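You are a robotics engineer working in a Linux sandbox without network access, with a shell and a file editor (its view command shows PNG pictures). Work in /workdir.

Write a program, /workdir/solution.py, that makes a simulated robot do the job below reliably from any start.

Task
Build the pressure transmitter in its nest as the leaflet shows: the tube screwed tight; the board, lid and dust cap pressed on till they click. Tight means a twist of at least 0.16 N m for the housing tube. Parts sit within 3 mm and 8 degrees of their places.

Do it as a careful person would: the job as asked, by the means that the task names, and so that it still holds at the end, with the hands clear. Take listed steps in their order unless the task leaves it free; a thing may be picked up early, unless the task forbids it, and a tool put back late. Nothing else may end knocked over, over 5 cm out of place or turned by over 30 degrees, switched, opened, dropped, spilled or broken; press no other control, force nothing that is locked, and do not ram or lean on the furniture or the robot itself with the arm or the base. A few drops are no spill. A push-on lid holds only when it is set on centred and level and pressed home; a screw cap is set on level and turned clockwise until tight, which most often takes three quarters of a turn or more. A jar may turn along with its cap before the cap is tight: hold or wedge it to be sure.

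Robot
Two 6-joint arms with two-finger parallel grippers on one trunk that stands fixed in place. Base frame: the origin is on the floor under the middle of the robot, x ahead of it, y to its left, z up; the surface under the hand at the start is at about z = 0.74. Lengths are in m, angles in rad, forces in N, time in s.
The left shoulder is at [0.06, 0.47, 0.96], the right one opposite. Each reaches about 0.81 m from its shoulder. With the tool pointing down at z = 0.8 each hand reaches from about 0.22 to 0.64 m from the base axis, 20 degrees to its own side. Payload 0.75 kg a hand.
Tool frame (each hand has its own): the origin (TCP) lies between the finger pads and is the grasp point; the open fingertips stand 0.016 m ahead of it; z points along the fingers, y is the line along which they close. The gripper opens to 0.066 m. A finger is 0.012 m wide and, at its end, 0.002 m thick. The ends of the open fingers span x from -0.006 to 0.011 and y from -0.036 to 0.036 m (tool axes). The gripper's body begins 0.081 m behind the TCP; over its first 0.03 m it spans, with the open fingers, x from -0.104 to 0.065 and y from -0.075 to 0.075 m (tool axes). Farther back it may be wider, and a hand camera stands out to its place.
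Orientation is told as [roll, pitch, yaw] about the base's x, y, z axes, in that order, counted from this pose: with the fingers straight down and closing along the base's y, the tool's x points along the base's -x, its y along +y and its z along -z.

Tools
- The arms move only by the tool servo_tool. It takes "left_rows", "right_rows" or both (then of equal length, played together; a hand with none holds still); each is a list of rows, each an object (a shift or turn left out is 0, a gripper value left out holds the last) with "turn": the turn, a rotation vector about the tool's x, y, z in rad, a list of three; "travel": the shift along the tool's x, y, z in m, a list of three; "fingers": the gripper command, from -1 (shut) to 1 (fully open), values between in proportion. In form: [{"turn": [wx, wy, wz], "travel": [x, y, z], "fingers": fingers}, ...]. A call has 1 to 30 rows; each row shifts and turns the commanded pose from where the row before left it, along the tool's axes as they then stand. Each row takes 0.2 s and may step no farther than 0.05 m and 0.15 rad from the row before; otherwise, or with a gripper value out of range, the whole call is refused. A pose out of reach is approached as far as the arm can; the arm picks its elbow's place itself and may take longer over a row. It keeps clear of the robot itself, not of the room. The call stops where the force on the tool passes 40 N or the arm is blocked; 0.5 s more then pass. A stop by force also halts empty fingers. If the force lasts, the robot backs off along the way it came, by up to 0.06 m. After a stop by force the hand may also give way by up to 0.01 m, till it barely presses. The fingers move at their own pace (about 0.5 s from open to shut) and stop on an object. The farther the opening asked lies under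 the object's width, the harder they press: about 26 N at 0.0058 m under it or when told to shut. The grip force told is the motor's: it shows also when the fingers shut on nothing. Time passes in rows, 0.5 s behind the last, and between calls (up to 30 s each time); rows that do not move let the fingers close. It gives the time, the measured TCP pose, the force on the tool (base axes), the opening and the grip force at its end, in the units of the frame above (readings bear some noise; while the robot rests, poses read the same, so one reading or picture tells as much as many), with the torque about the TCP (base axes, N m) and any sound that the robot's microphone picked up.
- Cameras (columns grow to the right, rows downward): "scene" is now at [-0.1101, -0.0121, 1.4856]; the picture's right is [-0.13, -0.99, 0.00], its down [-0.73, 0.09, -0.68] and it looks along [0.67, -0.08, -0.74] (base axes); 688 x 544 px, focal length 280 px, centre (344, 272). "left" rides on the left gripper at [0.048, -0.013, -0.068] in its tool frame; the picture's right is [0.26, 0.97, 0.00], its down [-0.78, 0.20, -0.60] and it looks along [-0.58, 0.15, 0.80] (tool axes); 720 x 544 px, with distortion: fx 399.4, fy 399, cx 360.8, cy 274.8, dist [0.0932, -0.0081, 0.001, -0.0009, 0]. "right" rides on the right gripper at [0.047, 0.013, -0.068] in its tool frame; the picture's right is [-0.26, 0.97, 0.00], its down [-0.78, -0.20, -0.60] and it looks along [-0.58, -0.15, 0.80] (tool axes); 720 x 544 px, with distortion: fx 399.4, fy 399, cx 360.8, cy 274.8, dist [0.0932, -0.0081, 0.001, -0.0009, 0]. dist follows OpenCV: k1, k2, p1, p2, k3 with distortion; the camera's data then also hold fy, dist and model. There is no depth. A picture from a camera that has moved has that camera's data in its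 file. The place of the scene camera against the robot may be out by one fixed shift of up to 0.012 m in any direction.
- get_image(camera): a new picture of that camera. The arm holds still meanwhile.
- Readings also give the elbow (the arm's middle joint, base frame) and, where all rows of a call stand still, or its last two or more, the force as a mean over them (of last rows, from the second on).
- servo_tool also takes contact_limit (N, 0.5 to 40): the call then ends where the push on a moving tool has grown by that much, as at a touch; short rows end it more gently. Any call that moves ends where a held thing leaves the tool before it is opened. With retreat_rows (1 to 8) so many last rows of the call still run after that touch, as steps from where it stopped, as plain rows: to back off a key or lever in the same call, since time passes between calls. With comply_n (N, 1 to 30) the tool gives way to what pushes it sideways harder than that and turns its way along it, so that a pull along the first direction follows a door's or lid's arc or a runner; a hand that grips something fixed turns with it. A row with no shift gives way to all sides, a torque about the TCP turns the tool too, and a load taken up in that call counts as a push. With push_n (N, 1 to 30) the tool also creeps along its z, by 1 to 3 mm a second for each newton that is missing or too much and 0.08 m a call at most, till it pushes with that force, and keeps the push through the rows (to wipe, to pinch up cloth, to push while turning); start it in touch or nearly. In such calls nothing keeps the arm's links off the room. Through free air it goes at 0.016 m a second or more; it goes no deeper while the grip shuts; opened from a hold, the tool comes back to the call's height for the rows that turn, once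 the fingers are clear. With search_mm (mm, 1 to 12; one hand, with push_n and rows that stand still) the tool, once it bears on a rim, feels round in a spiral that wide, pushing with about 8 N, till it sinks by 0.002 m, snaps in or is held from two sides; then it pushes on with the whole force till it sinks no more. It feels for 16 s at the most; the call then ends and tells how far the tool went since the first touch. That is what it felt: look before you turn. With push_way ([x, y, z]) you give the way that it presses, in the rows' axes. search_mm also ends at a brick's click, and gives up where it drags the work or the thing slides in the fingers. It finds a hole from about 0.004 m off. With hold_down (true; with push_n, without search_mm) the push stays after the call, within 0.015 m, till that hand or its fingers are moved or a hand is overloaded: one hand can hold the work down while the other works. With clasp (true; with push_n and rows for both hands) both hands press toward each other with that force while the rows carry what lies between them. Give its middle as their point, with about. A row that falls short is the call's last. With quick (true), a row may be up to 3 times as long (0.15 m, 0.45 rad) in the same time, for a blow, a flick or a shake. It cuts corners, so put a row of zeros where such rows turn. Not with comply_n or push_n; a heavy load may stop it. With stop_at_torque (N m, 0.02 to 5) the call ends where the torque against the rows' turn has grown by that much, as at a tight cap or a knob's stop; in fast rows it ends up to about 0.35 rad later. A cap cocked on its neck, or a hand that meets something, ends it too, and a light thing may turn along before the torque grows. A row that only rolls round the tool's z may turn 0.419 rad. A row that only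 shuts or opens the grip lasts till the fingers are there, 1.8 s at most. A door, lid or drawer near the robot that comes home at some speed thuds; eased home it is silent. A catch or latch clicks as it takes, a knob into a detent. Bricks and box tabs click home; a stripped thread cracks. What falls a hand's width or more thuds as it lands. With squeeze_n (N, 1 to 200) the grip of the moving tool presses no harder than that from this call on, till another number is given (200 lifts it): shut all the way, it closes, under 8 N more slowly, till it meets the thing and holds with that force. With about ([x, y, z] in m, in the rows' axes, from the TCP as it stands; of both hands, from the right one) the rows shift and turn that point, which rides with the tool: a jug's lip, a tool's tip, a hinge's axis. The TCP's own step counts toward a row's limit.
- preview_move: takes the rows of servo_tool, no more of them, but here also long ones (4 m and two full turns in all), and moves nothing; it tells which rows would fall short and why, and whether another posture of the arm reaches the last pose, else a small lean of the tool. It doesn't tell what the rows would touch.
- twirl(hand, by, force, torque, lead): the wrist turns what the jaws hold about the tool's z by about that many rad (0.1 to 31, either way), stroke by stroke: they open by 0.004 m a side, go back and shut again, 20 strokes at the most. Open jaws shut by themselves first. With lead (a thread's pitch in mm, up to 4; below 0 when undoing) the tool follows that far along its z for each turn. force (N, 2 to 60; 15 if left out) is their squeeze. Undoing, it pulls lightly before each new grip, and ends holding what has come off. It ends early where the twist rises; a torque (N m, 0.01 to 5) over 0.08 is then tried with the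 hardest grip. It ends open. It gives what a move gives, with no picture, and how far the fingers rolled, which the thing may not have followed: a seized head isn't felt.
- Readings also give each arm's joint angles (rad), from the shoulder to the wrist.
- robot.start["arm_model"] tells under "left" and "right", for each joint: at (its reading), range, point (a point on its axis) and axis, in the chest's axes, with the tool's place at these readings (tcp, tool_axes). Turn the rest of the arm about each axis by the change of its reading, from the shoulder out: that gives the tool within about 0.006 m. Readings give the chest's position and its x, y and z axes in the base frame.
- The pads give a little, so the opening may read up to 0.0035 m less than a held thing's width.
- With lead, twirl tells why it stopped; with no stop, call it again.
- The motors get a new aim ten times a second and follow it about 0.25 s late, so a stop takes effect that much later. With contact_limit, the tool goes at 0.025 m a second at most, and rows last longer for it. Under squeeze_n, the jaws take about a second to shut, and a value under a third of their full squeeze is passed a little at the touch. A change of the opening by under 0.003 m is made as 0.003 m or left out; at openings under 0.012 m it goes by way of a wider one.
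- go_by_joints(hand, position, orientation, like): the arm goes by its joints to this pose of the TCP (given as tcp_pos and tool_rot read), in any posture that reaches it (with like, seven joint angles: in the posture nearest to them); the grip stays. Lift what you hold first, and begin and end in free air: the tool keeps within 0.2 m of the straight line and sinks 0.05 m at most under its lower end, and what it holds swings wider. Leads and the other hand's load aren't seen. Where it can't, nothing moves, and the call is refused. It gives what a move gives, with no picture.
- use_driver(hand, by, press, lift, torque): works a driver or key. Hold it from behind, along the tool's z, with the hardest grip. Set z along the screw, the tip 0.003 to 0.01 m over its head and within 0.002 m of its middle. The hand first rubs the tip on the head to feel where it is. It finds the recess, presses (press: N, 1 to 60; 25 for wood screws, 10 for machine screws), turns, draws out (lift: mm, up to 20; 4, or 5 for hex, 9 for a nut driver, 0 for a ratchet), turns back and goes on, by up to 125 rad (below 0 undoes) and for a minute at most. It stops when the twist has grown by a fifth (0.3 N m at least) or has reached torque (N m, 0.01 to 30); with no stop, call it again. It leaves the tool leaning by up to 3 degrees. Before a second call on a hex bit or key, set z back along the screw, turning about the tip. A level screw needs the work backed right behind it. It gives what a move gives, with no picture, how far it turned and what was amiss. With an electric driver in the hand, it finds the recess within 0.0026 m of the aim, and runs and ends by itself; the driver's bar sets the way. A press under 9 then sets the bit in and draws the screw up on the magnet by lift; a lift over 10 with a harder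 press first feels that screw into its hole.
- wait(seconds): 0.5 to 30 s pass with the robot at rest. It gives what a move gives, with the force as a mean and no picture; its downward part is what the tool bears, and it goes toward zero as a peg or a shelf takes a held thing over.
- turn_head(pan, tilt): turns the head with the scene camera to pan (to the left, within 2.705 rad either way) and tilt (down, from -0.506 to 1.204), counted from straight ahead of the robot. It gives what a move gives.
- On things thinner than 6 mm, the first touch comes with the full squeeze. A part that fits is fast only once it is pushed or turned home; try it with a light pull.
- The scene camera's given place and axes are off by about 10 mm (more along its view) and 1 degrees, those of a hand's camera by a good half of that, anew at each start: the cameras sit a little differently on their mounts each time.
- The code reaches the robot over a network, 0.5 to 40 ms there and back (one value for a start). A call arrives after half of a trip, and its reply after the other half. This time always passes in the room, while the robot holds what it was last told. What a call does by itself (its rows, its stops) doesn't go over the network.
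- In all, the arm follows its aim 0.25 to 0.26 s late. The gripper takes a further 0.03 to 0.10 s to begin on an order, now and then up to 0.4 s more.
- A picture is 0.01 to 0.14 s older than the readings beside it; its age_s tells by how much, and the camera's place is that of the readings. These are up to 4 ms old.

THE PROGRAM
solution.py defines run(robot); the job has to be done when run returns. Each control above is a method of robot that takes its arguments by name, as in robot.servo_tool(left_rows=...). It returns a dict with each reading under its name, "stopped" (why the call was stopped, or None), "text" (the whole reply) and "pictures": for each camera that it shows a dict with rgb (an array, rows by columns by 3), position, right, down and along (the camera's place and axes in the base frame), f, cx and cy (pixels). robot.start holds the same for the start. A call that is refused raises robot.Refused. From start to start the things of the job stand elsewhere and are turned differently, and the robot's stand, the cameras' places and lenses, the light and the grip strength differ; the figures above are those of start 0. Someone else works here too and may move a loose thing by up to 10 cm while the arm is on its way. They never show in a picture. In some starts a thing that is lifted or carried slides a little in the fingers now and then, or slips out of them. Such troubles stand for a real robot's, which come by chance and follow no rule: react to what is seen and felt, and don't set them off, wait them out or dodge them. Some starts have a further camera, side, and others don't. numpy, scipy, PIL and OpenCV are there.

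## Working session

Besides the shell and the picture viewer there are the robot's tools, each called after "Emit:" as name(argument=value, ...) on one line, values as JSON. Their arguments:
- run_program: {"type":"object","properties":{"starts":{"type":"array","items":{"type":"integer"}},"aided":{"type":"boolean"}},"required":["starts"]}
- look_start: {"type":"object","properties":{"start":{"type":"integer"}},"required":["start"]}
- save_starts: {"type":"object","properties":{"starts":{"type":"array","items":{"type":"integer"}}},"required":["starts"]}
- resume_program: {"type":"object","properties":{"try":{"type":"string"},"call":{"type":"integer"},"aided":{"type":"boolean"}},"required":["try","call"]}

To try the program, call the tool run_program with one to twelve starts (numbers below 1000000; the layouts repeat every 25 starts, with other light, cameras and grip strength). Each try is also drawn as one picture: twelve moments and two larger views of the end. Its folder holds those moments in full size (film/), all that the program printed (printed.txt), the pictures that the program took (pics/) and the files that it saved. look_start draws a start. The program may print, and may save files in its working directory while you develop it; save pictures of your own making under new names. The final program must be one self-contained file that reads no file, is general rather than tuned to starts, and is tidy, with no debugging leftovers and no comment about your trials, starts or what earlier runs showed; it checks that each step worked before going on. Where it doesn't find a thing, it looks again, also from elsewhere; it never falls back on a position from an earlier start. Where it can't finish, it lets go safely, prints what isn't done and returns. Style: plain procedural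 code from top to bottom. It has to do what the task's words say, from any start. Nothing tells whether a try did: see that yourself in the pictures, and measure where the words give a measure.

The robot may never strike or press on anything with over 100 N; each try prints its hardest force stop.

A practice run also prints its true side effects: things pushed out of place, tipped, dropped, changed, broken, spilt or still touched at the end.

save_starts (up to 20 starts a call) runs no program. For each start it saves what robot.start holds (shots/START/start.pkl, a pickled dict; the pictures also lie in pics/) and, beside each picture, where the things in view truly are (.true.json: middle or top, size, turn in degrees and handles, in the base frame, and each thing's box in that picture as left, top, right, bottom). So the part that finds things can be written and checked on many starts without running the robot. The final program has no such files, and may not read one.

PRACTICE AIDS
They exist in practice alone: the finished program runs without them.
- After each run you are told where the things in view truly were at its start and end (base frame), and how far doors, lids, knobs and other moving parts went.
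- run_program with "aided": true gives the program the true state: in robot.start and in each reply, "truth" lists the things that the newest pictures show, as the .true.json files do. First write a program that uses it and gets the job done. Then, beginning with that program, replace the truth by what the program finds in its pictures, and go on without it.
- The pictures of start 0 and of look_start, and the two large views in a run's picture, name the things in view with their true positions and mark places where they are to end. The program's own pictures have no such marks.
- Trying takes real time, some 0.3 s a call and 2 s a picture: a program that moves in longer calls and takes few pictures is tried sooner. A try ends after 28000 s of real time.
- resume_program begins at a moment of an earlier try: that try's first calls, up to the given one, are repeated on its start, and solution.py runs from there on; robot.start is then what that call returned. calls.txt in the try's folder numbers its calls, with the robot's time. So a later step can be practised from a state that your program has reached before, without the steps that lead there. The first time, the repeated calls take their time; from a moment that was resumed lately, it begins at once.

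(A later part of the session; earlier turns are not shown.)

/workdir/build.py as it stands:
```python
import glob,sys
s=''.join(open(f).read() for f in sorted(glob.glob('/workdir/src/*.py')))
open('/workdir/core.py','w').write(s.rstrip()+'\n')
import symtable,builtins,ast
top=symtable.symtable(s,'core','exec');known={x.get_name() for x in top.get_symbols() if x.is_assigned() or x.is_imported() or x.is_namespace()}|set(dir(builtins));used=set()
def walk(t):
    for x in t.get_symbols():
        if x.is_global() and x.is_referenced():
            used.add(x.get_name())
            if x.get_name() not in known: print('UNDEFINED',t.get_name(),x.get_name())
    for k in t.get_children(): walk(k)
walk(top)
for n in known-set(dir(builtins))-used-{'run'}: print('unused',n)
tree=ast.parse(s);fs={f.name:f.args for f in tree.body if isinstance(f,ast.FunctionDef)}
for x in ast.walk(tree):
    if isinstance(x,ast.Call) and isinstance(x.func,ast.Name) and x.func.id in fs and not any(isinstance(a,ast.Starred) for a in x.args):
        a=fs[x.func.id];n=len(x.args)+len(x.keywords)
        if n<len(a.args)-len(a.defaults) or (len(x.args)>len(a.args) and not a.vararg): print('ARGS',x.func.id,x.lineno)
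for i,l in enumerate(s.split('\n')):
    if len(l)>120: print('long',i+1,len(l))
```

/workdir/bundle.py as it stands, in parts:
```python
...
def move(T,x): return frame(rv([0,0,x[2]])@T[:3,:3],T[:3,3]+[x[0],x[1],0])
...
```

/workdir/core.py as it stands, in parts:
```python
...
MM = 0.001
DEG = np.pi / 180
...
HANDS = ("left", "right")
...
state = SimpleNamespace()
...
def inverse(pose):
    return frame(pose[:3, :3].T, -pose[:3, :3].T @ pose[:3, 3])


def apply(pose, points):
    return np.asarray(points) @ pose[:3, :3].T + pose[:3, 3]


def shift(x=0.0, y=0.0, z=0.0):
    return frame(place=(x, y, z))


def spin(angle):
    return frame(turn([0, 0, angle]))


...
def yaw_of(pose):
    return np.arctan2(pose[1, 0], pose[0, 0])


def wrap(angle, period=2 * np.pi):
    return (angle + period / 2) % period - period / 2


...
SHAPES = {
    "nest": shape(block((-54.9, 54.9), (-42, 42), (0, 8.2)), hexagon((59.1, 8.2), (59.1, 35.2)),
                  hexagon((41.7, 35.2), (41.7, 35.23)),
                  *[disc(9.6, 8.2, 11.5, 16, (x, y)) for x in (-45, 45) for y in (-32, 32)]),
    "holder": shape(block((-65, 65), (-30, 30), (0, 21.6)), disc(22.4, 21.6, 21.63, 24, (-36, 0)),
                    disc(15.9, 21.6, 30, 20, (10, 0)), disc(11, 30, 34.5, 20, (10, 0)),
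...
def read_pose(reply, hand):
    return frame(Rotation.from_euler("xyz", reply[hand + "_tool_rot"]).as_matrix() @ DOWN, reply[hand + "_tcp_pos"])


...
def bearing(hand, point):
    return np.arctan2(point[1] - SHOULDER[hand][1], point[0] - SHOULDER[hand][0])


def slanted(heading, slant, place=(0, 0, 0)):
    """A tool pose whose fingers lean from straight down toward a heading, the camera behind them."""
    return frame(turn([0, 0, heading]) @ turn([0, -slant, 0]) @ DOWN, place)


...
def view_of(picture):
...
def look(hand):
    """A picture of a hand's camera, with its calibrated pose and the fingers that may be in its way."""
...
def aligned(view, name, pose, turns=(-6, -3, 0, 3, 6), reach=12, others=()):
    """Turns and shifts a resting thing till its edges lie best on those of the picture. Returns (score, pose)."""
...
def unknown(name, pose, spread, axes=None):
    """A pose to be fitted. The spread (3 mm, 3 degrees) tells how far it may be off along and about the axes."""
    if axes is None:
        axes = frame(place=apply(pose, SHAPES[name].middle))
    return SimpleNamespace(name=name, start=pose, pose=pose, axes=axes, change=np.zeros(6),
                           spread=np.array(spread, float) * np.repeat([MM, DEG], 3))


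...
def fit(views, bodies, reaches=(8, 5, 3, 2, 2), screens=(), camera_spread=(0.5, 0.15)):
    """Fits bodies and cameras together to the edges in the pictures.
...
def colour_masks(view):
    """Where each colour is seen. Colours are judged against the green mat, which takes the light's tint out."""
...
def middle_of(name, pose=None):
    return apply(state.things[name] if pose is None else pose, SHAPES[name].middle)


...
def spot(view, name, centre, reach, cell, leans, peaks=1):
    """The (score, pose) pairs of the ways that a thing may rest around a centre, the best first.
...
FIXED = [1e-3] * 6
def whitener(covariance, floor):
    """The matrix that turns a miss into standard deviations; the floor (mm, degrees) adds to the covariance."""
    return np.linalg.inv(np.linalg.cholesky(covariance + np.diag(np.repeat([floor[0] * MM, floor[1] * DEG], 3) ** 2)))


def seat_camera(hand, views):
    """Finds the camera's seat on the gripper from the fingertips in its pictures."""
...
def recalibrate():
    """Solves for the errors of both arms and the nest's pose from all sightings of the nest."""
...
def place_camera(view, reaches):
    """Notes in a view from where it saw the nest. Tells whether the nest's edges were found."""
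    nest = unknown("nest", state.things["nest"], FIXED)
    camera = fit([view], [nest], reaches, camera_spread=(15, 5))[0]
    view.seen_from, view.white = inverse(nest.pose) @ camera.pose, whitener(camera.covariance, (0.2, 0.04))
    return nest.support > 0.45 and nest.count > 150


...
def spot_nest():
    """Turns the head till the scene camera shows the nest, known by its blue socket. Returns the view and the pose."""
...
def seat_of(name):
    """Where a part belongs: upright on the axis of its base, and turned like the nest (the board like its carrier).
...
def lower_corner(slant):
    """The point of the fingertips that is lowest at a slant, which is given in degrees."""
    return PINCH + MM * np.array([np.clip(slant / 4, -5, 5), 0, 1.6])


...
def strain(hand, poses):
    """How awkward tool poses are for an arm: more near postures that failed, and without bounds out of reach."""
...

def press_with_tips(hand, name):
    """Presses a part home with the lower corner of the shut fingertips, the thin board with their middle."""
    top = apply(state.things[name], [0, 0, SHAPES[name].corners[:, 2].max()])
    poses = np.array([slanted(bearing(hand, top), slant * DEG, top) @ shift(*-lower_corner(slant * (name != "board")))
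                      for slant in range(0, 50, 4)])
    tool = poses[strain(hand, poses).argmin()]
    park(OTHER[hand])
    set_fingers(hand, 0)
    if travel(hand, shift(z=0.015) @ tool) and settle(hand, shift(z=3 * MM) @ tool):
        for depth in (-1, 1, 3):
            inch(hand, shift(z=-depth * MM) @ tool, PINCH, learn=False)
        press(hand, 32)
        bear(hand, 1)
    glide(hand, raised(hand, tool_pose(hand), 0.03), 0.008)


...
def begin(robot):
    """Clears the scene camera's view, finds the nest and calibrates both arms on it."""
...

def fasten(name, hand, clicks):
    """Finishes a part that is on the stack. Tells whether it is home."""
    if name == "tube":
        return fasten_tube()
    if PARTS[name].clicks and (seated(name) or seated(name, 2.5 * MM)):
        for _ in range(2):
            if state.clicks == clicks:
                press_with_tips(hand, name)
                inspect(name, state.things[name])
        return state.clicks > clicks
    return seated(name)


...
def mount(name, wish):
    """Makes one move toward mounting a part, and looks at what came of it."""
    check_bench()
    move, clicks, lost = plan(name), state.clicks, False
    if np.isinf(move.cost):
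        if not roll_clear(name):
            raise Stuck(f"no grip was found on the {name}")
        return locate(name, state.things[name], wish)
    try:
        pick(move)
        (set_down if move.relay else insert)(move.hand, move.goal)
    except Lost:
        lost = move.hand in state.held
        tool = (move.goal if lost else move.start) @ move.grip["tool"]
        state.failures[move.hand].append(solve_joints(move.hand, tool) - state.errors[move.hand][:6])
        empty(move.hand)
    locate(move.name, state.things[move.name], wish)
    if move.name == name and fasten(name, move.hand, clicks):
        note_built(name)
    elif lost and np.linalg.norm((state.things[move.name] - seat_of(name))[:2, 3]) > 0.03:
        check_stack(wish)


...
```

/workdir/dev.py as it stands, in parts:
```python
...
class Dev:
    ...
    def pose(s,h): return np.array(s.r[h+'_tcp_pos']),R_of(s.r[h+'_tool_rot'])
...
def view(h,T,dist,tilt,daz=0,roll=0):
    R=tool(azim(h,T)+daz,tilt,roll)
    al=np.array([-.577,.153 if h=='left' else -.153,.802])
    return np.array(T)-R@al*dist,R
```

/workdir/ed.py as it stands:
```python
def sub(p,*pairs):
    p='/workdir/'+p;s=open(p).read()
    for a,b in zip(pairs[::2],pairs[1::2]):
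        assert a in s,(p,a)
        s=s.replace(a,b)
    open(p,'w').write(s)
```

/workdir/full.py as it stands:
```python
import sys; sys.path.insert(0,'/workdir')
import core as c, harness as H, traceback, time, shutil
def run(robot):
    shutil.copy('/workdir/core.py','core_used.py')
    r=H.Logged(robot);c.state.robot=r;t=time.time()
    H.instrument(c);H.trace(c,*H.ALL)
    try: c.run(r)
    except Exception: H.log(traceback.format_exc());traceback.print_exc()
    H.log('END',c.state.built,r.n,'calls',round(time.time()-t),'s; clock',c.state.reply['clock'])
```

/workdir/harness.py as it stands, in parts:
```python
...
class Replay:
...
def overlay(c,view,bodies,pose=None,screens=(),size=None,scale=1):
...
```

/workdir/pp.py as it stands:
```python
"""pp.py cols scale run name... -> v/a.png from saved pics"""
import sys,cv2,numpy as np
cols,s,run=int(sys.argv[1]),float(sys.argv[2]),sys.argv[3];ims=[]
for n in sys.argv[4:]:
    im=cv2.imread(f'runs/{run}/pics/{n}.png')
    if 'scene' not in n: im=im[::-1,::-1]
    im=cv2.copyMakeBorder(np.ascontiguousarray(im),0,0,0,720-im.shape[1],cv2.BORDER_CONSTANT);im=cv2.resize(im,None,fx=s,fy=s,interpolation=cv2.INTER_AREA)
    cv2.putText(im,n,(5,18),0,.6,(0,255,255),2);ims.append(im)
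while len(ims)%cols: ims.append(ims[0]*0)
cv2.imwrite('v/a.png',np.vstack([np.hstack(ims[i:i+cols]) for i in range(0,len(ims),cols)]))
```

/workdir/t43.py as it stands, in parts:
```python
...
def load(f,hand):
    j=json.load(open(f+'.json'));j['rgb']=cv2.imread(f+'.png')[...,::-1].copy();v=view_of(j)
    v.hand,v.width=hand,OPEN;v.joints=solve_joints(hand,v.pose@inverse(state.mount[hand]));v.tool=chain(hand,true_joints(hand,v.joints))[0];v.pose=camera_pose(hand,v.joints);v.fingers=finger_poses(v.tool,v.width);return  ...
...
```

```bash
cd /workdir && cat src/50_calib.py; ls runs/064_start103/fits runs/064_start103/pics | grep -v json | tr '\n' ' '; cat runs/064_start103/log.txt | head -20; python3 pp.py 4 0.6 064_start103 $(ls runs/064_start103/pics | grep png | sed 's/.png//' | tail -n +4 | head -12)
```

```text
# ---------------------------------------------------------------- calibration
# The errors of an arm: 6 joint offsets, 6 sags per metre of lever, and 6 for the camera's seat on the gripper.

ERROR_SPREAD = np.array([0.02, 0.03, 0.03, 0.05, 0.05, 0.08, 1e-6, 0.015, 0.015, 0.01, 0.02, 1e-6,
                         0.005, 0.005, 0.007, 0.012, 0.012, 0.012])
FIXED = [1e-3] * 6


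def whitener(covariance, floor):
    """The matrix that turns a miss into standard deviations; the floor (mm, degrees) adds to the covariance."""
    return np.linalg.inv(np.linalg.cholesky(covariance + np.diag(np.repeat([floor[0] * MM, floor[1] * DEG], 3) ** 2)))


def seat_camera(hand, views):
    """Finds the camera's seat on the gripper from the fingertips in its pictures."""
    share = np.linspace(0, 1, 14)[:, None, None]
    edge = (TIP_EDGES[:, 0] + share * (TIP_EDGES[:, 1] - TIP_EDGES[:, 0])).reshape(-1, 3)
    way = np.tile(TIP_EDGES[:, 1] - TIP_EDGES[:, 0], (len(share), 1))
    way /= np.linalg.norm(way, axis=1)[:, None]
    views = [SimpleNamespace(**vars(v)) for v in views]
    for view in views:
        tips = finger_poses(np.eye(4), view.width)
        view.points = np.vstack([apply(tip, edge) for tip in tips])
        view.ways = np.vstack([way @ tip[:3, :3].T for tip in tips])
    view, guesses = views[0], []
    for depth, roll in itertools.product(np.arange(-16, 17, 4) * MM, (-DEG, 0, DEG)):
        view.pose = state.mount[hand] @ nudge([0, 0, depth, 0, 0, roll])
        pixel_shift, score = best_shift(view, *edge_pixels(view, view.points, view.ways), 69, 3)
        guesses.append((score, np.r_[-pixel_shift / view.focal * (0.088 - depth), depth, 0, 0, roll]))
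    change = max(guesses, key=lambda guess: guess[0])[1]
    prior = np.diag(ERROR_SPREAD[12:] ** -2)
    for reach in (10, 8, 6, 4, 3, 2, 2):
        normal, pull, found = prior.copy(), -prior @ change, []
        for view in views:
            view.pose = state.mount[hand] @ nudge(change)
            keep = in_picture(view, pixels_of(view, view.points))
            pixels, across = edge_pixels(view, view.points[keep], view.ways[keep])
            offset, clear = snap(view, pixels, across, reach)
            rates = -edge_rates(view, view.points[keep], across, view.pose)
            weight = clear / (1 + (offset / (0.2 * reach + 0.1)) ** 2)
            normal += rates.T @ (rates * weight[:, None])
            pull += rates.T @ (weight * offset)
            found.append(np.mean((clear > 0.1) & (np.abs(offset) < 1)))
        change = change + np.linalg.solve(normal, pull)
    if np.mean(found) < 0.85:
        return False
    state.seat[hand] = change, whitener(np.linalg.inv(normal), (0.2, 0.05))
    state.errors[hand][12:] = change
    return True


def recalibrate():
    """Solves for the errors of both arms and the nest's pose from all sightings of the nest."""
    def nest_of(values):
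        return shift(*values[36:39]) @ spin(values[39])

    def misses(values):
        errors = dict(zip(HANDS, values[:36].reshape(2, 18)))
        out = [errors[hand] / ERROR_SPREAD for hand in HANDS] + [[(values[38] - BENCH) / MM]]
        out += [white @ (errors[hand][12:] - change) for hand, (change, white) in state.seat.items()]
        for view in state.sightings:
            camera = camera_pose(view.hand, view.joints, errors[view.hand])
            out.append(view.white @ change_of(inverse(nest_of(values) @ view.seen_from) @ camera))
        return np.concatenate(out)

    nest = state.things["nest"]
    start = np.r_[state.errors["left"], state.errors["right"], nest[:3, 3], yaw_of(nest)]
    values = least_squares(misses, start, x_scale=np.r_[ERROR_SPREAD, ERROR_SPREAD, [0.01] * 4], loss="soft_l1",
                           f_scale=3, max_nfev=8).x
    state.errors = dict(zip(HANDS, values[:36].reshape(2, 18)))
    state.things["nest"] = nest_of(values)


def place_camera(view, reaches):
    """Notes in a view from where it saw the nest. Tells whether the nest's edges were found."""
    nest = unknown("nest", state.things["nest"], FIXED)
    camera = fit([view], [nest], reaches, camera_spread=(15, 5))[0]
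    view.seen_from, view.white = inverse(nest.pose) @ camera.pose, whitener(camera.covariance, (0.2, 0.04))
    return nest.support > 0.45 and nest.count > 150


def sight_nest(view):
    """Finds the nest in a picture and adds that to the calibration."""
    nest = state.things["nest"]
    score, seen = spot(view, "nest", nest[:3, 3], np.array([0.07, 0.07]), 2 * MM, [0])[0]
    seen = seen @ spin(np.pi * (abs(wrap(yaw_of(seen) - yaw_of(nest))) > np.pi / 2))
    view.pose, view.fingers = nest @ inverse(aligned(view, "nest", seen)[1]) @ view.pose, []
    if score < 0.4 or not place_camera(view, (12, 12, 10, 8, 8, 5, 4, 3, 2, 2)):
        return False
    del view.masks, view.slopes
    state.sightings.append(view)
    recalibrate()
    return True


def spot_nest():
    """Turns the head till the scene camera shows the nest, known by its blue socket. Returns the view and the pose."""
    for pan, tilt in ((0, 0.95), (0.25, 0.85), (-0.25, 0.85)):
        state.robot.turn_head(pan=pan, tilt=tilt)
        view = survey()
        for score, pose in spot_in_scene(view, "nest", [0]):
            rim = pixels_of(view, apply(pose, disc(40, 25, 25, 12) * MM)).astype(np.float32)
            if score > 0.4 and cv2.remap(view.masks["blue"], rim[None], None, cv2.INTER_LINEAR).mean() > 0.6:
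                return view, pose
    raise Stuck("the nest was not found")


def calibrate(hand):
    """Looks at the fingertips, then at the nest from several sides."""
    views = []
    for width in (0.03, OPEN):
        set_fingers(hand, width)
        views.append(look(hand))
    seated = seat_camera(hand, views)
    count = 0
    for wish in ((0.2, 0, 0, 0), (0.13, 25, 0, 0), (0.11, 5, 40, 0), (0.09, -10, 0, 0), (0.11, 5, -40, 0),
                 (0.11, 25, -25, 50), (0.11, 25, 25, -50), (0.16, 10, 20, 0), (0.16, 10, -20, 0)):
        if count < 7 and go_to_see(hand, apply(state.things["nest"], [0, 0, 0.02]), *wish, floor=CLUTTER):
            view = look(hand)
            seated = seated or seat_camera(hand, [view] + views)
            count += sight_nest(view)
    park(hand)
    if count < 4 or not seated:
        raise Stuck(f"the {hand} arm could not be calibrated on the nest")


def refine_calibration():
    """Reads all pictures of the nest again, starting from where the calibration puts their cameras."""
    for reach in (4, 3, 2, 2):
        for view in state.sightings:
            view.pose = camera_pose(view.hand, view.joints)
            place_camera(view, (reach, reach))
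        recalibrate()
runs/064_start103/fits:  runs/064_start103/pics: 000_left.png 000_right.png 000_scene.png 004_scene.png 006_left.png 008_left.png 011_left.png 013_left.png 015_left.png 018_left.png 020_left.png 023_left.png 025_left.png 028_left.png 030_left.png END [] 28 calls 43 s; clock 42.9
```

View /workdir/v/a.png

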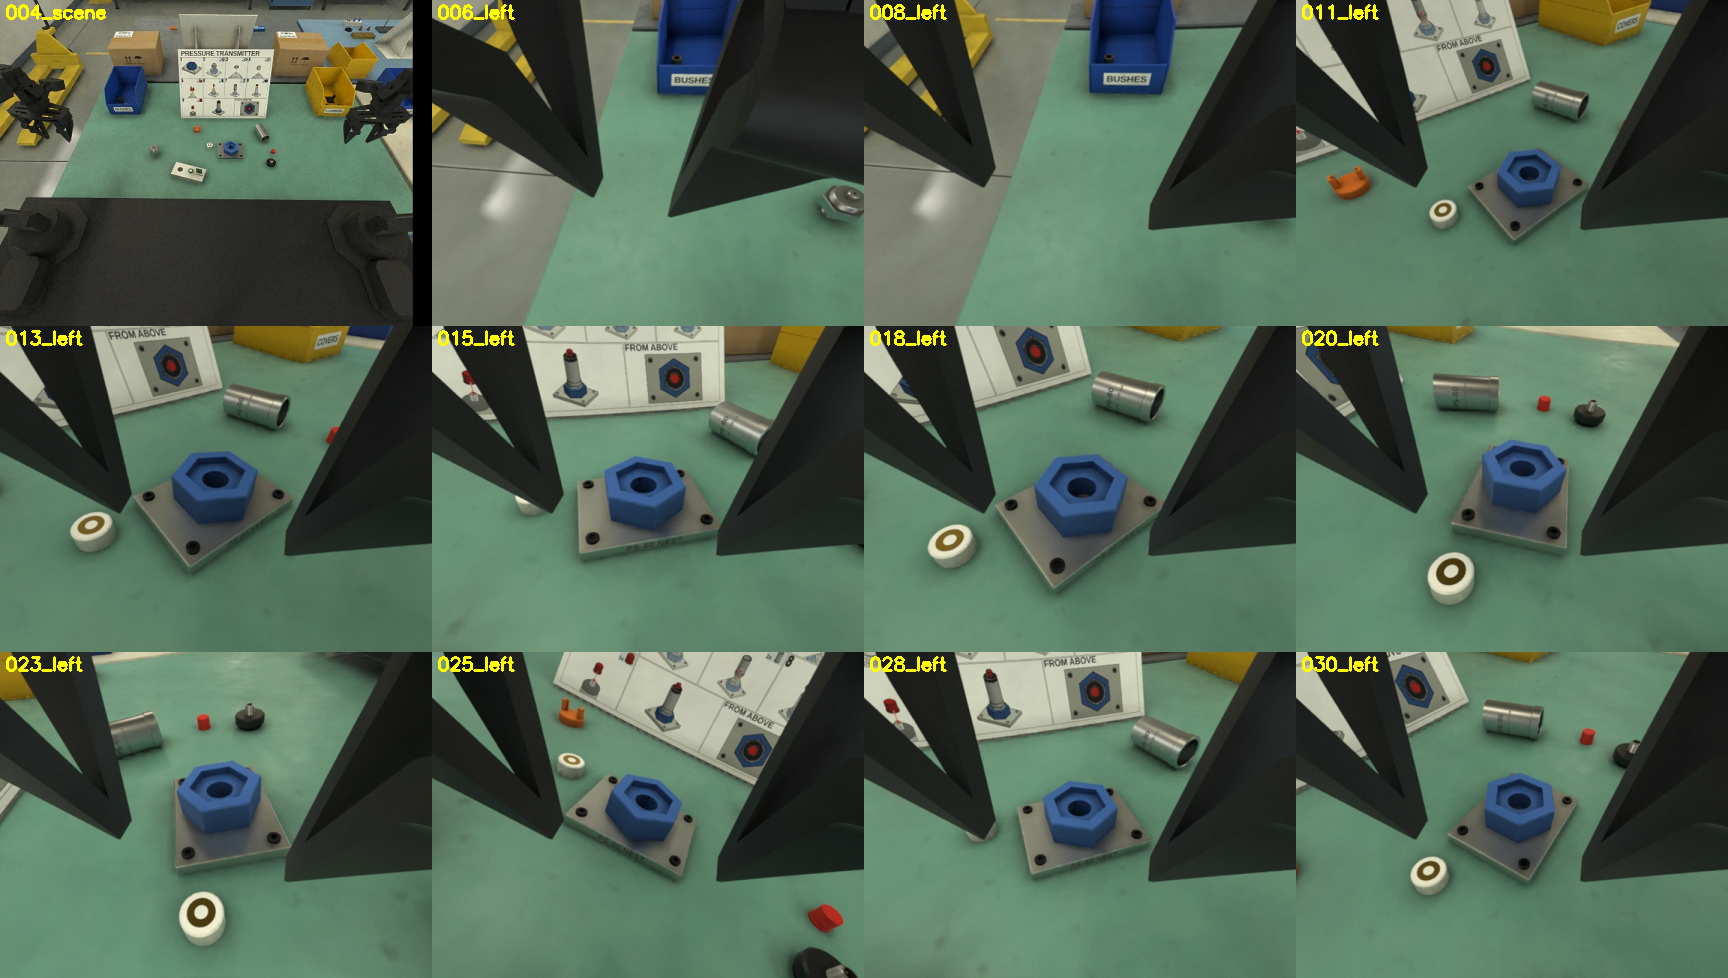

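```bash
cd /workdir && cat > t46.py <<'E'
import sys,core as c,harness as H,numpy as np,cv2
from core import *
r=H.Replay(f'runs/{sys.argv[1]}/replies.pkl');ims=[]
sc,pc,sp=c.seat_camera,c.place_camera,c.spot
def a(h,v):
    x=sc(h,v);print('seat',h,x,state.errors[h][12:]*1000);return x
def b(view,reaches):
    x=pc(view,reaches)
    if len(reaches)>2:
        n=unknown('nest',state.things['nest'],FIXED);cam=fit([view],[n],reaches,camera_spread=(15,5))[0];print('  place',x,'%.2f'%n.support,n.count,cam.change*1000)
        ims.append(H.overlay(c,view,[('nest',n.pose)],cam.pose,size=400,scale=1))
    return x
def s(view,name,*k):
    x=sp(view,name,*k);print('  spot',name,'%.2f'%x[0][0],middle_of(name,x[0][1])*1000,np.degrees(yaw_of(x[0][1])).round());return x
c.seat_camera,c.place_camera,c.spot=a,b,s
try: c.begin(r)
except (Stuck,SystemExit) as e: print(e)
while len(ims)%5: ims.append(ims[0]*0)
cv2.imwrite('v/b.png',np.vstack([np.hstack(ims[i:i+5]) for i in range(0,len(ims),5)]))
E
python3 t46.py 064_start103
```

```text
  spot nest 0.90 [ 480.   -108.    757.62] 90.0
seat left True [-4.97 -0.25 -0.69 -4.01  0.88 -5.7 ]
  spot nest 0.90 [ 444.   -116.    757.62] 90.0
  place True 0.73 597 [-15.37   0.38   7.05  -0.15  54.44  29.67]
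  spot nest 0.67 [ 487.48 -136.33  757.62] 0.0
  place False 0.22 614 [  8.85  -1.36  -4.69  -6.42 -29.76  29.77]
  spot nest 0.74 [ 479.48 -112.33  757.62] 90.0
  place False 0.39 660 [-3.47  0.72  0.94  6.34 17.94  3.75]
  spot nest 0.63 [ 473.48 -110.33  757.62] 90.0
  place False 0.44 788 [ 3.62  3.93  9.57 28.65 -8.75 -5.77]
  spot nest 0.65 [ 467.48 -142.33  757.62] 15.0
  place False 0.19 618 [ 22.57  -3.8    0.57 -17.4  -94.99 -18.15]
  spot nest 0.62 [ 461.48 -142.33  757.62] 0.0
  place False 0.18 573 [-10.92   2.02  -8.47  15.99  48.97 -25.72]
  spot nest 0.82 [ 483.48 -106.33  757.62] 90.0
  place False 0.38 565 [  8.26  -0.67   0.12  -2.91 -32.95  -8.46]
  spot nest 0.81 [ 477.48 -116.33  757.62] 90.0
  place False 0.43 635 [  3.46   0.61  -0.33   0.18  -9.79 -36.56]
  spot nest 0.69 [ 471.48 -130.33  757.62] 90.0
  place False 0.40 578 [-15.7    2.03   4.58   3.94  56.11  43.88]
the left arm could not be calibrated on the nest
```

View /workdir/v/b.png

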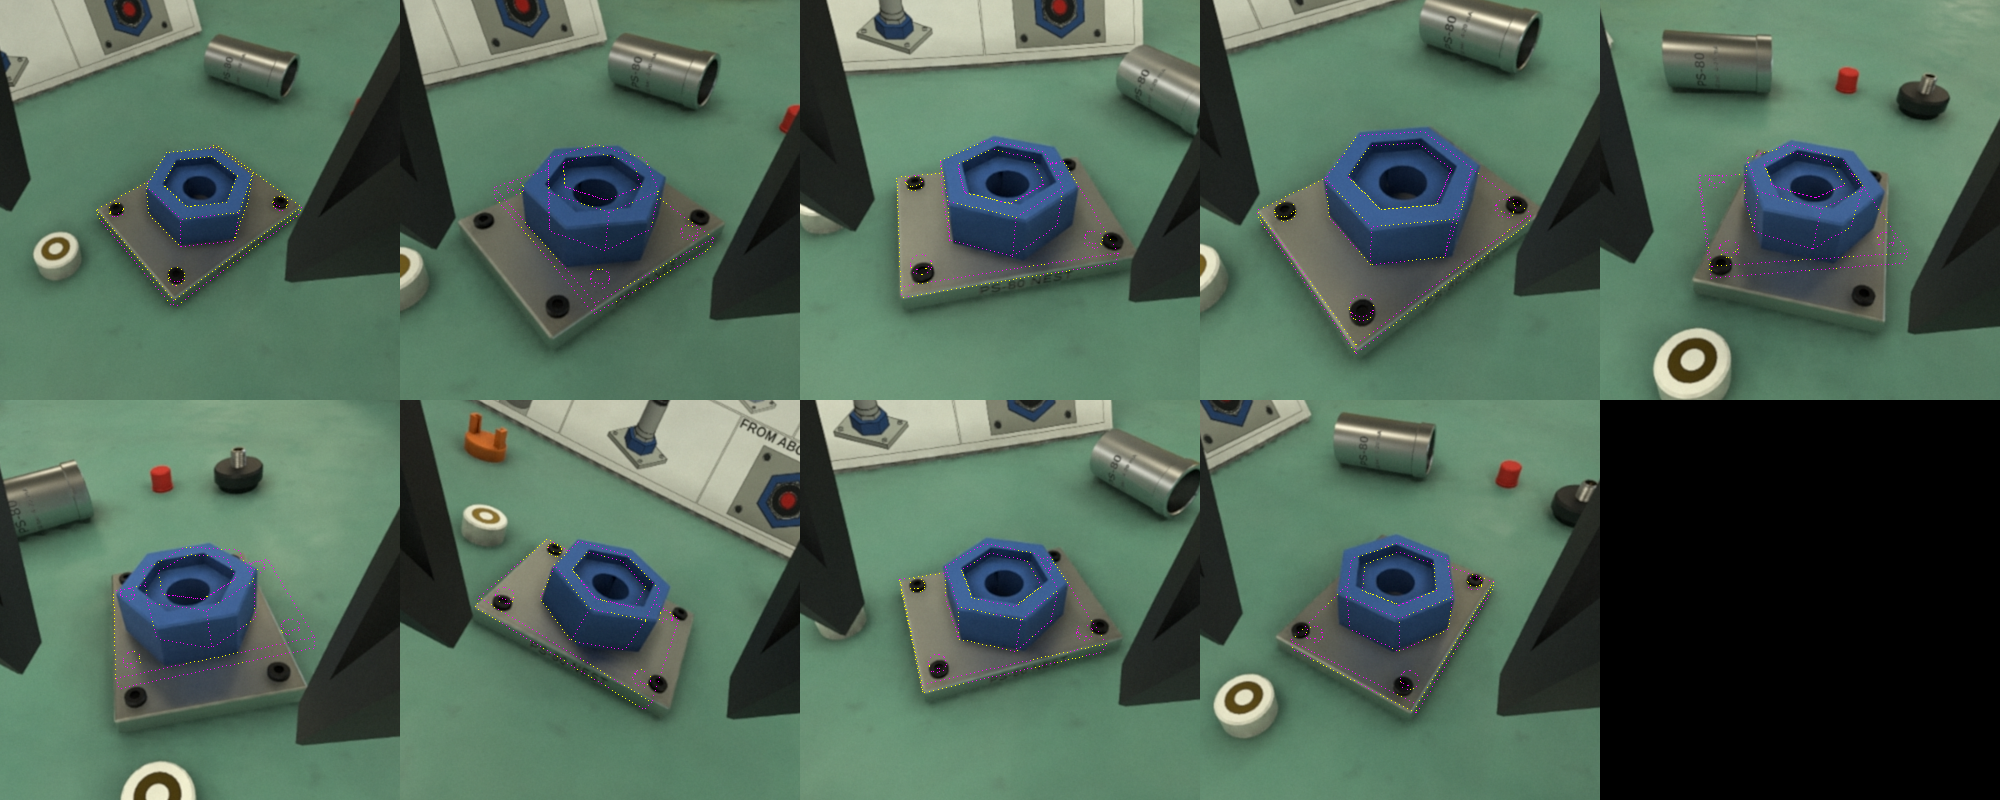

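```bash
cd /workdir && cat > t47.py <<'E'
import sys,glob,pickle,core as c,harness as H,numpy as np,cv2,time
from core import *
def head(path,n=60):
    out=[];f=open(path,'rb')
    for _ in range(n):
        try: out.append(pickle.load(f))
        except EOFError: break
    return out
class Fake:
    def turn_head(s,**k): pass
    def get_image(s,camera): return s.now
def old(view):
    nest = state.things["nest"]
    score, seen = spot(view, "nest", nest[:3, 3], np.array([0.07, 0.07]), 2 * MM, [0])[0]
    seen = seen @ spin(np.pi * (abs(wrap(yaw_of(seen) - yaw_of(nest))) > np.pi / 2))
    view.pose, view.fingers = nest @ inverse(aligned(view, "nest", seen)[1]) @ view.pose, []
    if score < 0.4 or not place_camera(view, (12, 12, 10, 8, 8, 5, 4, 3, 2, 2)): return False
    state.sightings.append(view);recalibrate();return True
def support(v):
    n=unknown('nest',state.things['nest'],FIXED);w=SimpleNamespace(**vars(v));w.pose=n.pose@v.seen_from;fit([w],[n],(2,),camera_spread=(.01,.01));return n.support
def go(path,sight,spoil=0):
    L=head(path);r=Fake();start=L[0][2]
    vars(state).update(robot=r,reply=start,things={},held={},seat={},sightings=[],scene_shift=np.zeros(3),errors={h:np.zeros(18) for h in HANDS},mount={h:inverse(read_pose(start,h))@view_of(start['pictures'][h]).pose for h in HANDS})
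    views={h:[] for h in HANDS};out='';scenes=0
    for n,k,x in L[1:]:
        if isinstance(x,str): continue
        if n!='get_image':
            if 'left_opening' in x: state.reply=x
            continue
        r.now=x;h=k['camera']
        if h=='scene':
            scenes+=1
            if scenes>1: break
            rough=spot_nest()[1];state.things['nest']=rough@spin(np.pi*(np.sin(yaw_of(rough))>0));continue
        v=look(h);views[h].append(v)
        if len(views[h])==2: seat_camera(h,views[h]);out+=' |'
        if len(views[h])>2:
            v.pose=shift(z=spoil*MM*(-1)**len(views[h]))@v.pose
            out+=' %.2f'%support(v) if sight(v) else ' --'
    return out+' '+str((state.things['nest'][:3,3]*1000).round(1))
if __name__=='__main__':
    for p in sorted(glob.glob(f'runs/{sys.argv[1]}/replies.pkl')):
        for m in sys.argv[2:]:
            t=time.time();print(p.split('/')[1],m,go(p,old if m[0]=='o' else c.sight_nest,int(m[1:] or 0)),'%.0fs'%(time.time()-t),flush=True)
E
python3 - <<'E'
from ed import sub
s=open('src/50_calib.py').read()
a=s.index('def place_camera(');b=s.index('def spot_nest(')
s=s[:a]+'''def place_camera(view, reaches):
    """Notes in a view from where it saw the nest. Returns the share of the nest's edges that was found."""
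    nest = unknown("nest", state.things["nest"], FIXED)
    camera = fit([view], [nest], reaches, camera_spread=(15, 5))[0]
    view.seen_from, view.white = inverse(nest.pose) @ camera.pose, whitener(camera.covariance, (0.2, 0.04))
    return nest.support * (nest.count > 150)


def sight_nest(view):
    """Finds the nest in a picture, trying several heights of the camera, and adds that to the calibration."""
    nest, tries = state.things["nest"], []
    view.masks = colour_masks(view)
    for height in (0, -8, 8, -16, 16, -24, 24, -32, 32):
        trial = SimpleNamespace(**{**vars(view), "pose": shift(z=height * MM) @ view.pose})
        seen = next(pose for _, pose in spot(trial, "nest", nest[:3, 3], np.array([0.07, 0.07]), 2 * MM, [0])
                    if abs(wrap(yaw_of(pose) - yaw_of(nest), np.pi)) < 25 * DEG)
        seen = seen @ spin(np.pi * (abs(wrap(yaw_of(seen) - yaw_of(nest))) > np.pi / 2))
        trial.pose, trial.fingers = nest @ inverse(aligned(trial, "nest", seen)[1]) @ trial.pose, []
        tries.append((place_camera(trial, (12, 12, 10, 8, 8, 5, 4, 3, 2, 2)), trial))
        if tries[-1][0] > 0.85:
            break
    support, best = max(tries, key=lambda pair: pair[0])
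    if support > 0.45:
        del best.masks, best.slopes
        state.sightings.append(best)
        recalibrate()
    return support > 0.45


'''+s[b:]
open('src/50_calib.py','w').write(s)
E
python3 build.py; (python3 t47.py '064_start10[3-8]' o n n20 > v/1.txt & python3 t47.py '064_start1[01][901234]' o n n20 | grep -v 'start10[34]' > v/2.txt; wait); cat v/1.txt v/2.txt
```

```text
064_start103 o  | 0.73 0.22 0.16 0.21 -- -- 0.27 0.20 0.18 [ 434.1 -115.1  741.4] 6sTraceback (most recent call last):
  File "/workdir/t47.py", line 44, in <module>
    t=time.time();print(p.split('/')[1],m,go(p,old if m[0]=='o' else c.sight_nest,int(m[1:] or 0)),'%.0fs'%(time.time()-t),flush=True)
                                          ~~^^^^^^^^^^^^^^^^^^^^^^^^^^^^^^^^^^^^^^^^^^^^^^^^^^^^^^
  File "/workdir/t47.py", line 39, in go
    out+=' %.2f'%support(v) if sight(v) else ' --'
                 ~~~~~~~^^^
  File "/workdir/t47.py", line 20, in support
    n=unknown('nest',state.things['nest'],FIXED);w=SimpleNamespace(**vars(v));w.pose=n.pose@v.seen_from;fit([w],[n],(2,),camera_spread=(.01,.01));return n.support
                                                                                            ^^^^^^^^^^^
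AttributeError: 'types.SimpleNamespace' object has no attribute 'seen_from'
Traceback (most recent call last):
  File "/workdir/t47.py", line 44, in <module>
    t=time.time();print(p.split('/')[1],m,go(p,old if m[0]=='o' else c.sight_nest,int(m[1:] or 0)),'%.0fs'%(time.time()-t),flush=True)
                                          ~~^^^^^^^^^^^^^^^^^^^^^^^^^^^^^^^^^^^^^^^^^^^^^^^^^^^^^^
  File "/workdir/t47.py", line 39, in go
    out+=' %.2f'%support(v) if sight(v) else ' --'
                 ~~~~~~~^^^
  File "/workdir/t47.py", line 20, in support
    n=unknown('nest',state.things['nest'],FIXED);w=SimpleNamespace(**vars(v));w.pose=n.pose@v.seen_from;fit([w],[n],(2,),camera_spread=(.01,.01));return n.support
                                                                                            ^^^^^^^^^^^
AttributeError: 'types.SimpleNamespace' object has no attribute 'seen_from'
```

```bash
cd /workdir && python3 - <<'E'
from ed import sub
sub('t47.py',"support(v) if sight(v) else","support(state.sightings[-1]) if sight(v) else","w=SimpleNamespace(**vars(v));","w=SimpleNamespace(**vars(v));w.fingers=[];",'''if score < 0.4 or not place_camera(view, (12, 12, 10, 8, 8, 5, 4, 3, 2, 2)): return False''','''if score < 0.4 or place_camera(view, (12, 12, 10, 8, 8, 5, 4, 3, 2, 2))<.45: return False''')
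E
export OMP_NUM_THREADS=1 OPENBLAS_NUM_THREADS=1; (python3 t47.py '064_start10[3-8]' o n n20 > v/1.txt & python3 t47.py '064_start11*' o n n20 > v/2.txt; wait); cat v/1.txt v/2.txt | cut -c10-
```

```text
103 o  | 0.73 -- -- -- -- -- -- -- -- [ 475.5 -108.3  739.3] 3s
103 n  | 0.73 0.78 0.79 0.77 0.79 0.81 0.77 0.79 0.73 [456.5 -94.  739.4] 20s
103 n20  | 0.73 0.77 0.78 0.77 0.78 0.81 0.77 0.77 0.74 [456.4 -94.  739.5] 20s
104 o  | 0.81 0.75 0.84 0.85 0.85 0.78 0.79 | 0.79 0.80 0.82 0.83 0.79 0.73 0.86 [558.6  47.  739.3] 11s
104 n  | 0.81 0.75 0.84 0.86 0.86 0.77 0.79 | 0.79 0.81 0.83 0.85 0.79 0.75 0.85 [558.8  47.4 739.6] 27s
104 n20  | 0.82 0.74 0.85 0.86 0.87 0.78 0.79 | 0.79 0.80 0.82 0.83 0.80 0.74 0.85 [558.6  47.  739.3] 30s
105 o  | 0.78 0.71 0.84 0.75 0.83 0.77 0.79 | 0.77 0.80 0.83 0.81 0.81 0.69 0.81 [453.1  48.  738.9] 12s
105 n  | 0.77 0.71 0.84 0.75 0.83 0.77 0.79 | 0.77 0.79 0.84 0.81 0.81 0.69 0.82 [453.1  48.  739. ] 33s
105 n20  | 0.77 0.72 0.84 0.75 0.83 0.77 0.78 | 0.77 0.78 0.84 0.80 0.82 0.70 0.81 [453.1  48.  739. ] 34s
106 o  | 0.84 0.46 0.88 0.79 0.80 0.75 0.83 | 0.78 0.69 0.84 0.76 0.79 0.69 0.78 [448.4  51.5 738.9] 12s
106 n  | 0.85 0.79 0.88 0.79 0.80 0.75 0.83 | 0.78 0.71 0.84 0.77 0.79 0.69 0.78 [449.5  50.8 738.9] 31s
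106 n20  | 0.84 0.78 0.88 0.80 0.80 0.74 0.83 | 0.77 0.70 0.84 0.76 0.79 0.68 0.78 [449.4  50.7 738.8] 30s
107 o  | 0.79 0.77 0.83 0.76 0.79 0.75 0.75 | 0.77 0.79 0.81 0.82 0.78 0.69 0.78 [505.2  -1.6 739. ] 11s
107 n  | 0.79 0.77 0.83 0.78 0.79 0.75 0.75 | 0.77 0.80 0.81 0.83 0.79 0.70 0.78 [505.3  -1.6 739. ] 31s
107 n20  | 0.79 0.77 0.83 0.77 0.79 0.75 0.75 | 0.78 0.80 0.81 0.82 0.78 0.70 0.78 [505.3  -1.7 739. ] 32s
108 o  | 0.78 0.74 0.83 0.70 0.78 0.70 0.73 | 0.79 0.82 0.86 0.88 0.88 0.76 0.86 [449.9  -8.  739.3] 11s
108 n  | 0.78 0.74 0.82 0.71 0.79 0.70 0.77 | 0.80 0.82 0.86 0.87 0.88 0.76 0.86 [450.   -7.9 739.2] 26s
108 n20  | 0.79 0.74 0.82 0.70 0.78 0.70 0.76 | 0.79 0.82 0.86 0.88 0.88 0.76 0.85 [449.9  -8.  739.2] 32s
110 o  | 0.86 0.81 0.88 0.74 0.88 0.81 0.82 | 0.80 0.83 0.85 0.85 0.82 0.74 0.80 [500.1 105.6 738.8] 12s
110 n  | 0.86 0.81 0.88 0.74 0.88 0.81 0.83 | 0.80 0.83 0.86 0.85 0.82 0.73 0.77 [500.2 105.7 738.7] 28s
110 n20  | 0.85 0.81 0.88 0.75 0.88 0.81 0.83 | 0.79 0.84 0.86 0.84 0.82 0.74 0.79 [500.2 105.6 738.6] 30s
111 o  | 0.79 0.56 0.89 0.84 0.87 0.81 0.85 | 0.79 0.77 0.84 0.82 0.83 0.68 0.78 [460.9  49.6 739.4] 12s
111 n  | 0.79 0.82 0.89 0.85 0.87 0.80 0.85 | 0.79 0.77 0.83 0.83 0.82 0.68 0.78 [460.1  50.1 739.2] 29s
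111 n20  | 0.80 0.82 0.88 0.85 0.87 0.80 0.86 | 0.78 0.76 0.84 0.82 0.83 0.69 0.78 [460.3  50.2 739.1] 32s
112 o  | 0.81 0.80 0.86 0.83 0.82 0.79 0.84 | 0.84 0.84 0.89 0.84 0.87 0.74 0.87 [447.8 -53.2 739.4] 12s
112 n  | 0.82 0.81 0.86 0.83 0.82 0.79 0.84 | 0.84 0.84 0.90 0.84 0.88 0.74 0.87 [447.8 -53.2 739.3] 25s
112 n20  | 0.82 0.81 0.86 0.83 0.83 0.79 0.85 | 0.84 0.84 0.89 0.84 0.88 0.74 0.88 [447.9 -53.2 739.3] 28s
113 o  | 0.78 0.75 0.88 0.83 0.79 0.73 0.80 | 0.79 0.85 0.88 0.85 0.87 0.74 0.86 [458.6  -7.8 739.6] 12s
113 n  | 0.78 0.75 0.88 0.83 0.80 0.72 0.81 | 0.80 0.85 0.88 0.86 0.87 0.74 0.86 [458.7  -7.7 739.5] 23s
113 n20  | 0.78 0.75 0.88 0.83 0.79 0.73 0.80 | 0.80 0.84 0.88 0.86 0.86 0.74 0.87 [458.6  -7.7 739.5] 27s
114 o  | 0.82 0.73 0.86 0.85 0.86 0.81 0.80 | 0.80 0.82 0.73 0.84 0.79 0.72 0.77 [513.5  51.6 739.4] 11s
114 n  | 0.82 0.75 0.86 0.86 0.86 0.81 0.80 | 0.80 0.82 0.74 0.83 0.79 0.74 0.77 [513.5  51.6 739.3] 27s
114 n20  | 0.83 0.74 0.86 0.85 0.86 0.81 0.81 | 0.81 0.82 0.73 0.84 0.79 0.72 0.77 [513.5  51.6 739.4] 29s
```

```bash
cd /workdir && python3 - <<'E'
from ed import sub
sub('src/50_calib.py','if tries[-1][0] > 0.85:','if tries[-1][0] > 0.8:','''    if support > 0.45:
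        del''','''    if support > 0.5:
        del''','    return support > 0.45\n','    return support > 0.5\n')
E
python3 build.py; awk '$1+0>=790' runs/064_start104/log.txt | grep -v " inch " | cut -c1-190
```

```text
790 bear right True (0,) z[556.59  45.55 899.7 ] F[-1.4, -1.1, -1.3] twist -0.08 w17.1
790 settle right True 12 calls [ 0.2 -0.3 -2.5 -3.4 -3.1  2.3]
792 gauge right True rel [  0.5  -0.2  17.2  -6.7 -15.2   0.1] intool [ 2.97 -0.06 19.8 ] axis [-647.   12. -762.] sup 0.96
792 line_up right True 
802 lower right  10 calls left 1.2
808 bear right True (1,) z[553.18  41.73 880.89] F[-12.8, -12.7, 1.2] twist 0.07 w16.5
810 insert right  
815 inspect  True cap rel [ -0.2   0.1   1.4 -20.7  -1.2   0.1] sup 0.95 
818 set_fingers right True -> 0.0 23.7N
830 bear right True (0,) z[559.2   47.58 904.73] F[-8.3, -8.1, -1.3] twist -0.04 w0.0
836 bear right True (0,) z[558.29  47.33 902.44] F[-8.6, -7.3, -3.2] twist -0.02 w0.0
838 bear right True (0,) z[558.11  47.25 901.14] F[-7.1, -7.5, -2.7] twist -0.04 w0.0
840 bear right True (0,) z[559.05  48.38 906.77] F[-8.8, -8.7, -2.1] twist -0.02 w0.0
843 bear right True (0,) z[558.03  47.18 903.88] F[-8.5, -8.0, -2.4] twist -0.08 w0.0
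844 settle right True 25 calls [  1.4   1.5  -0.1  14.  -10.5  -0.9]
857 bear right True (1,) z[536.29  44.41 888.65] F[-12.8, -14.5, -0.6] twist -0.04 w0.0
858 press_with_tips right  
860 play right False each, approached as far as the arm can: row 1 (row 1: the arm is stretched; short by 0.012 m and 0.087 rad) right joints allow a turn about the tool's z of: [2.967, -2.9
865 inspect  True cap rel [  0.1   0.3   1.5 -28.3  -2.7   0.3] sup 0.95 
868 set_fingers right True -> 0.0 24.6N
877 bear right True (0,) z[559.93  48.08 899.47] F[1.7, 1.6, -0.9] twist 0.00 w0.0
881 bear right True (0,) z[558.92  49.8  899.24] F[7.6, 7.6, -0.7] twist -0.07 w0.0
881 settle right True 12 calls [ 0.3 -0.7 -0.3 -2.2  0.5  1.9]
888 bear right True (1,) z[548.03  56.68 880.3 ] F[-2.6, -3.7, 3.1] twist -0.07 w0.0
889 press_with_tips right  
894 inspect  True cap rel [ -0.   -0.4   1.5 -28.3  -6.    0.3] sup 0.97 
894 fasten  False cap
899 plan   cap cost 3.57 left relay False q [-0.69  0.77  1.02 -0.05  0.81  0.13] [-0.69  0.79  0.98 -0.07  0.85  0.13] w18 skew 0.00
902 resight   cap True [558.26  47.28 884.7 ] lean 2 
904 resight   cap True [558.11  47.68 884.99] lean 1 
908 bear left True (0,) z[557.08  48.56 903.35] F[-0.2, 0.2, -2.0] twist -0.02 w28.8
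910 bear left True (0,) z[558.23  47.32 904.67] F[-0.9, 1.4, -1.1] twist 0.06 w28.8
910 settle left True 5 calls [-0.1  0.3  0.4  0.6  5.4  2.9]
914 bear left True (0,) z[558.39  48.1  883.08] F[-3.0, 3.9, -1.1] twist 0.06 w28.8
914 settle left True 3 calls [-0.2 -0.4  0.1  2.6  0.3 -5.9]
915 set_fingers left True -> 17.1 12.4N
916 pick left  
918 watch left True 
920 gauge left True rel [-1.1 -2.3 28.8 -1.5 -1.3  0. ] intool [ 3.31  0.02 17.95] axis [-504.   -4. -864.] sup 0.97
925 bear left True (0,) z[557.28  48.42 897.39] F[3.7, -3.3, -0.5] twist -0.05 w17.1
925 settle left True 5 calls [ 0.3 -0.2 -0.8 -0.2  0.3 -3.1]
927 gauge left True rel [ 0.4  0.2 16.  -3.4  4.   0. ] intool [ 3.2   0.35 17.65] axis [-500.   -2. -866.] sup 0.94
927 line_up left True 
934 lower left  7 calls left 1.7
939 bear left True (1,) z[555.94  49.49 878.9 ] F[-2.3, 3.0, 3.2] twist -0.03 w16.8
941 insert left  
946 inspect  True cap rel [  0.2  -0.3   1.5 -18.7  -7.6   0.1] sup 0.93 
949 set_fingers left True -> 0.0 25.7N
965 bear left True (0,) z[559.03  46.44 899.08] F[-6.5, 5.6, -3.3] twist 0.03 w0.0
967 bear left True (0,) z[559.61  45.89 901.81] F[-4.7, 4.0, -2.0] twist 0.08 w0.0
969 bear left True (0,) z[558.6   47.09 899.26] F[-4.4, 3.5, -1.7] twist 0.04 w0.0
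972 bear left True (0,) z[558.95  46.54 900.14] F[0.9, 0.3, -1.2] twist 0.07 w0.0
974 settle left True 24 calls [-0.6  1.  -2.8  5.   2.2 -6.1]
983 HEARD  snap
984 bear left True (1,) z[555.05  49.23 894.66] F[-8.6, 6.6, 2.1] twist -0.08 w0.0
985 press_with_tips left  
990 inspect  True cap rel [  0.1  -0.1   0.3 -23.7 -14.9   0.3] sup 0.96 
990 fasten  True cap
990 note_built   cap
```

```bash
cd /workdir && python3 - <<'E'
from ed import sub
sub('src/82_insert.py','''def press_with_tips(hand, name):
    """Presses a part home with the lower corner of the shut fingertips, the thin board with their middle."""
    top = apply(state.things[name], [0, 0, SHAPES[name].corners[:, 2].max()])
    poses = np.array([slanted(bearing(hand, top), slant * DEG, top) @ shift(*-lower_corner(slant * (name != "board")))
                      for slant in range(0, 50, 4)])
    tool = poses[strain(hand, poses).argmin()]
''','''def press_with_tips(name):
    """Presses a part home with the lower corner of the shut fingertips, the thin board with their middle."""
    top = apply(state.things[name], [0, 0, SHAPES[name].corners[:, 2].max()])
    ways = [(hand, slanted(bearing(hand, top), slant * DEG, top) @ shift(*-lower_corner(slant * (name != "board"))))
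            for hand in HANDS for slant in range(0, 50, 4)]
    hand, tool = min(ways, key=lambda way: strain(*way))
''')
sub('src/90_run.py','def fasten(name, hand, clicks):','def fasten(name, clicks):','press_with_tips(hand, name)','press_with_tips(name)','fasten(name, move.hand, clicks)','fasten(name, clicks)')
E
python3 build.py && python3 - <<'E'
import core as c,pickle,numpy as np
from core import *
n,d=pickle.load(open('runs/064_start104/ck_lid.pkl','rb'));vars(state).update(d)
name='cap';top=apply(seat_of(name),[0,0,.0157])
ways = [(hand, slanted(bearing(hand, top), slant * DEG, top) @ shift(*-lower_corner(slant * (name != "board")))) for hand in HANDS for slant in range(0, 50, 4)]
print([round(float(strain(*w)),1) for w in ways]);print(min(ways,key=lambda way:strain(*way))[0])
E
cp full.py solution.py
```

```text
[inf, inf, inf, inf, inf, inf, 3.7, 1.9, 1.6, 1.6, 2.0, 2.4, 3.5, inf, inf, inf, inf, inf, inf, inf, inf, inf, inf, 12.9, 3.9, 3.5]
left
```

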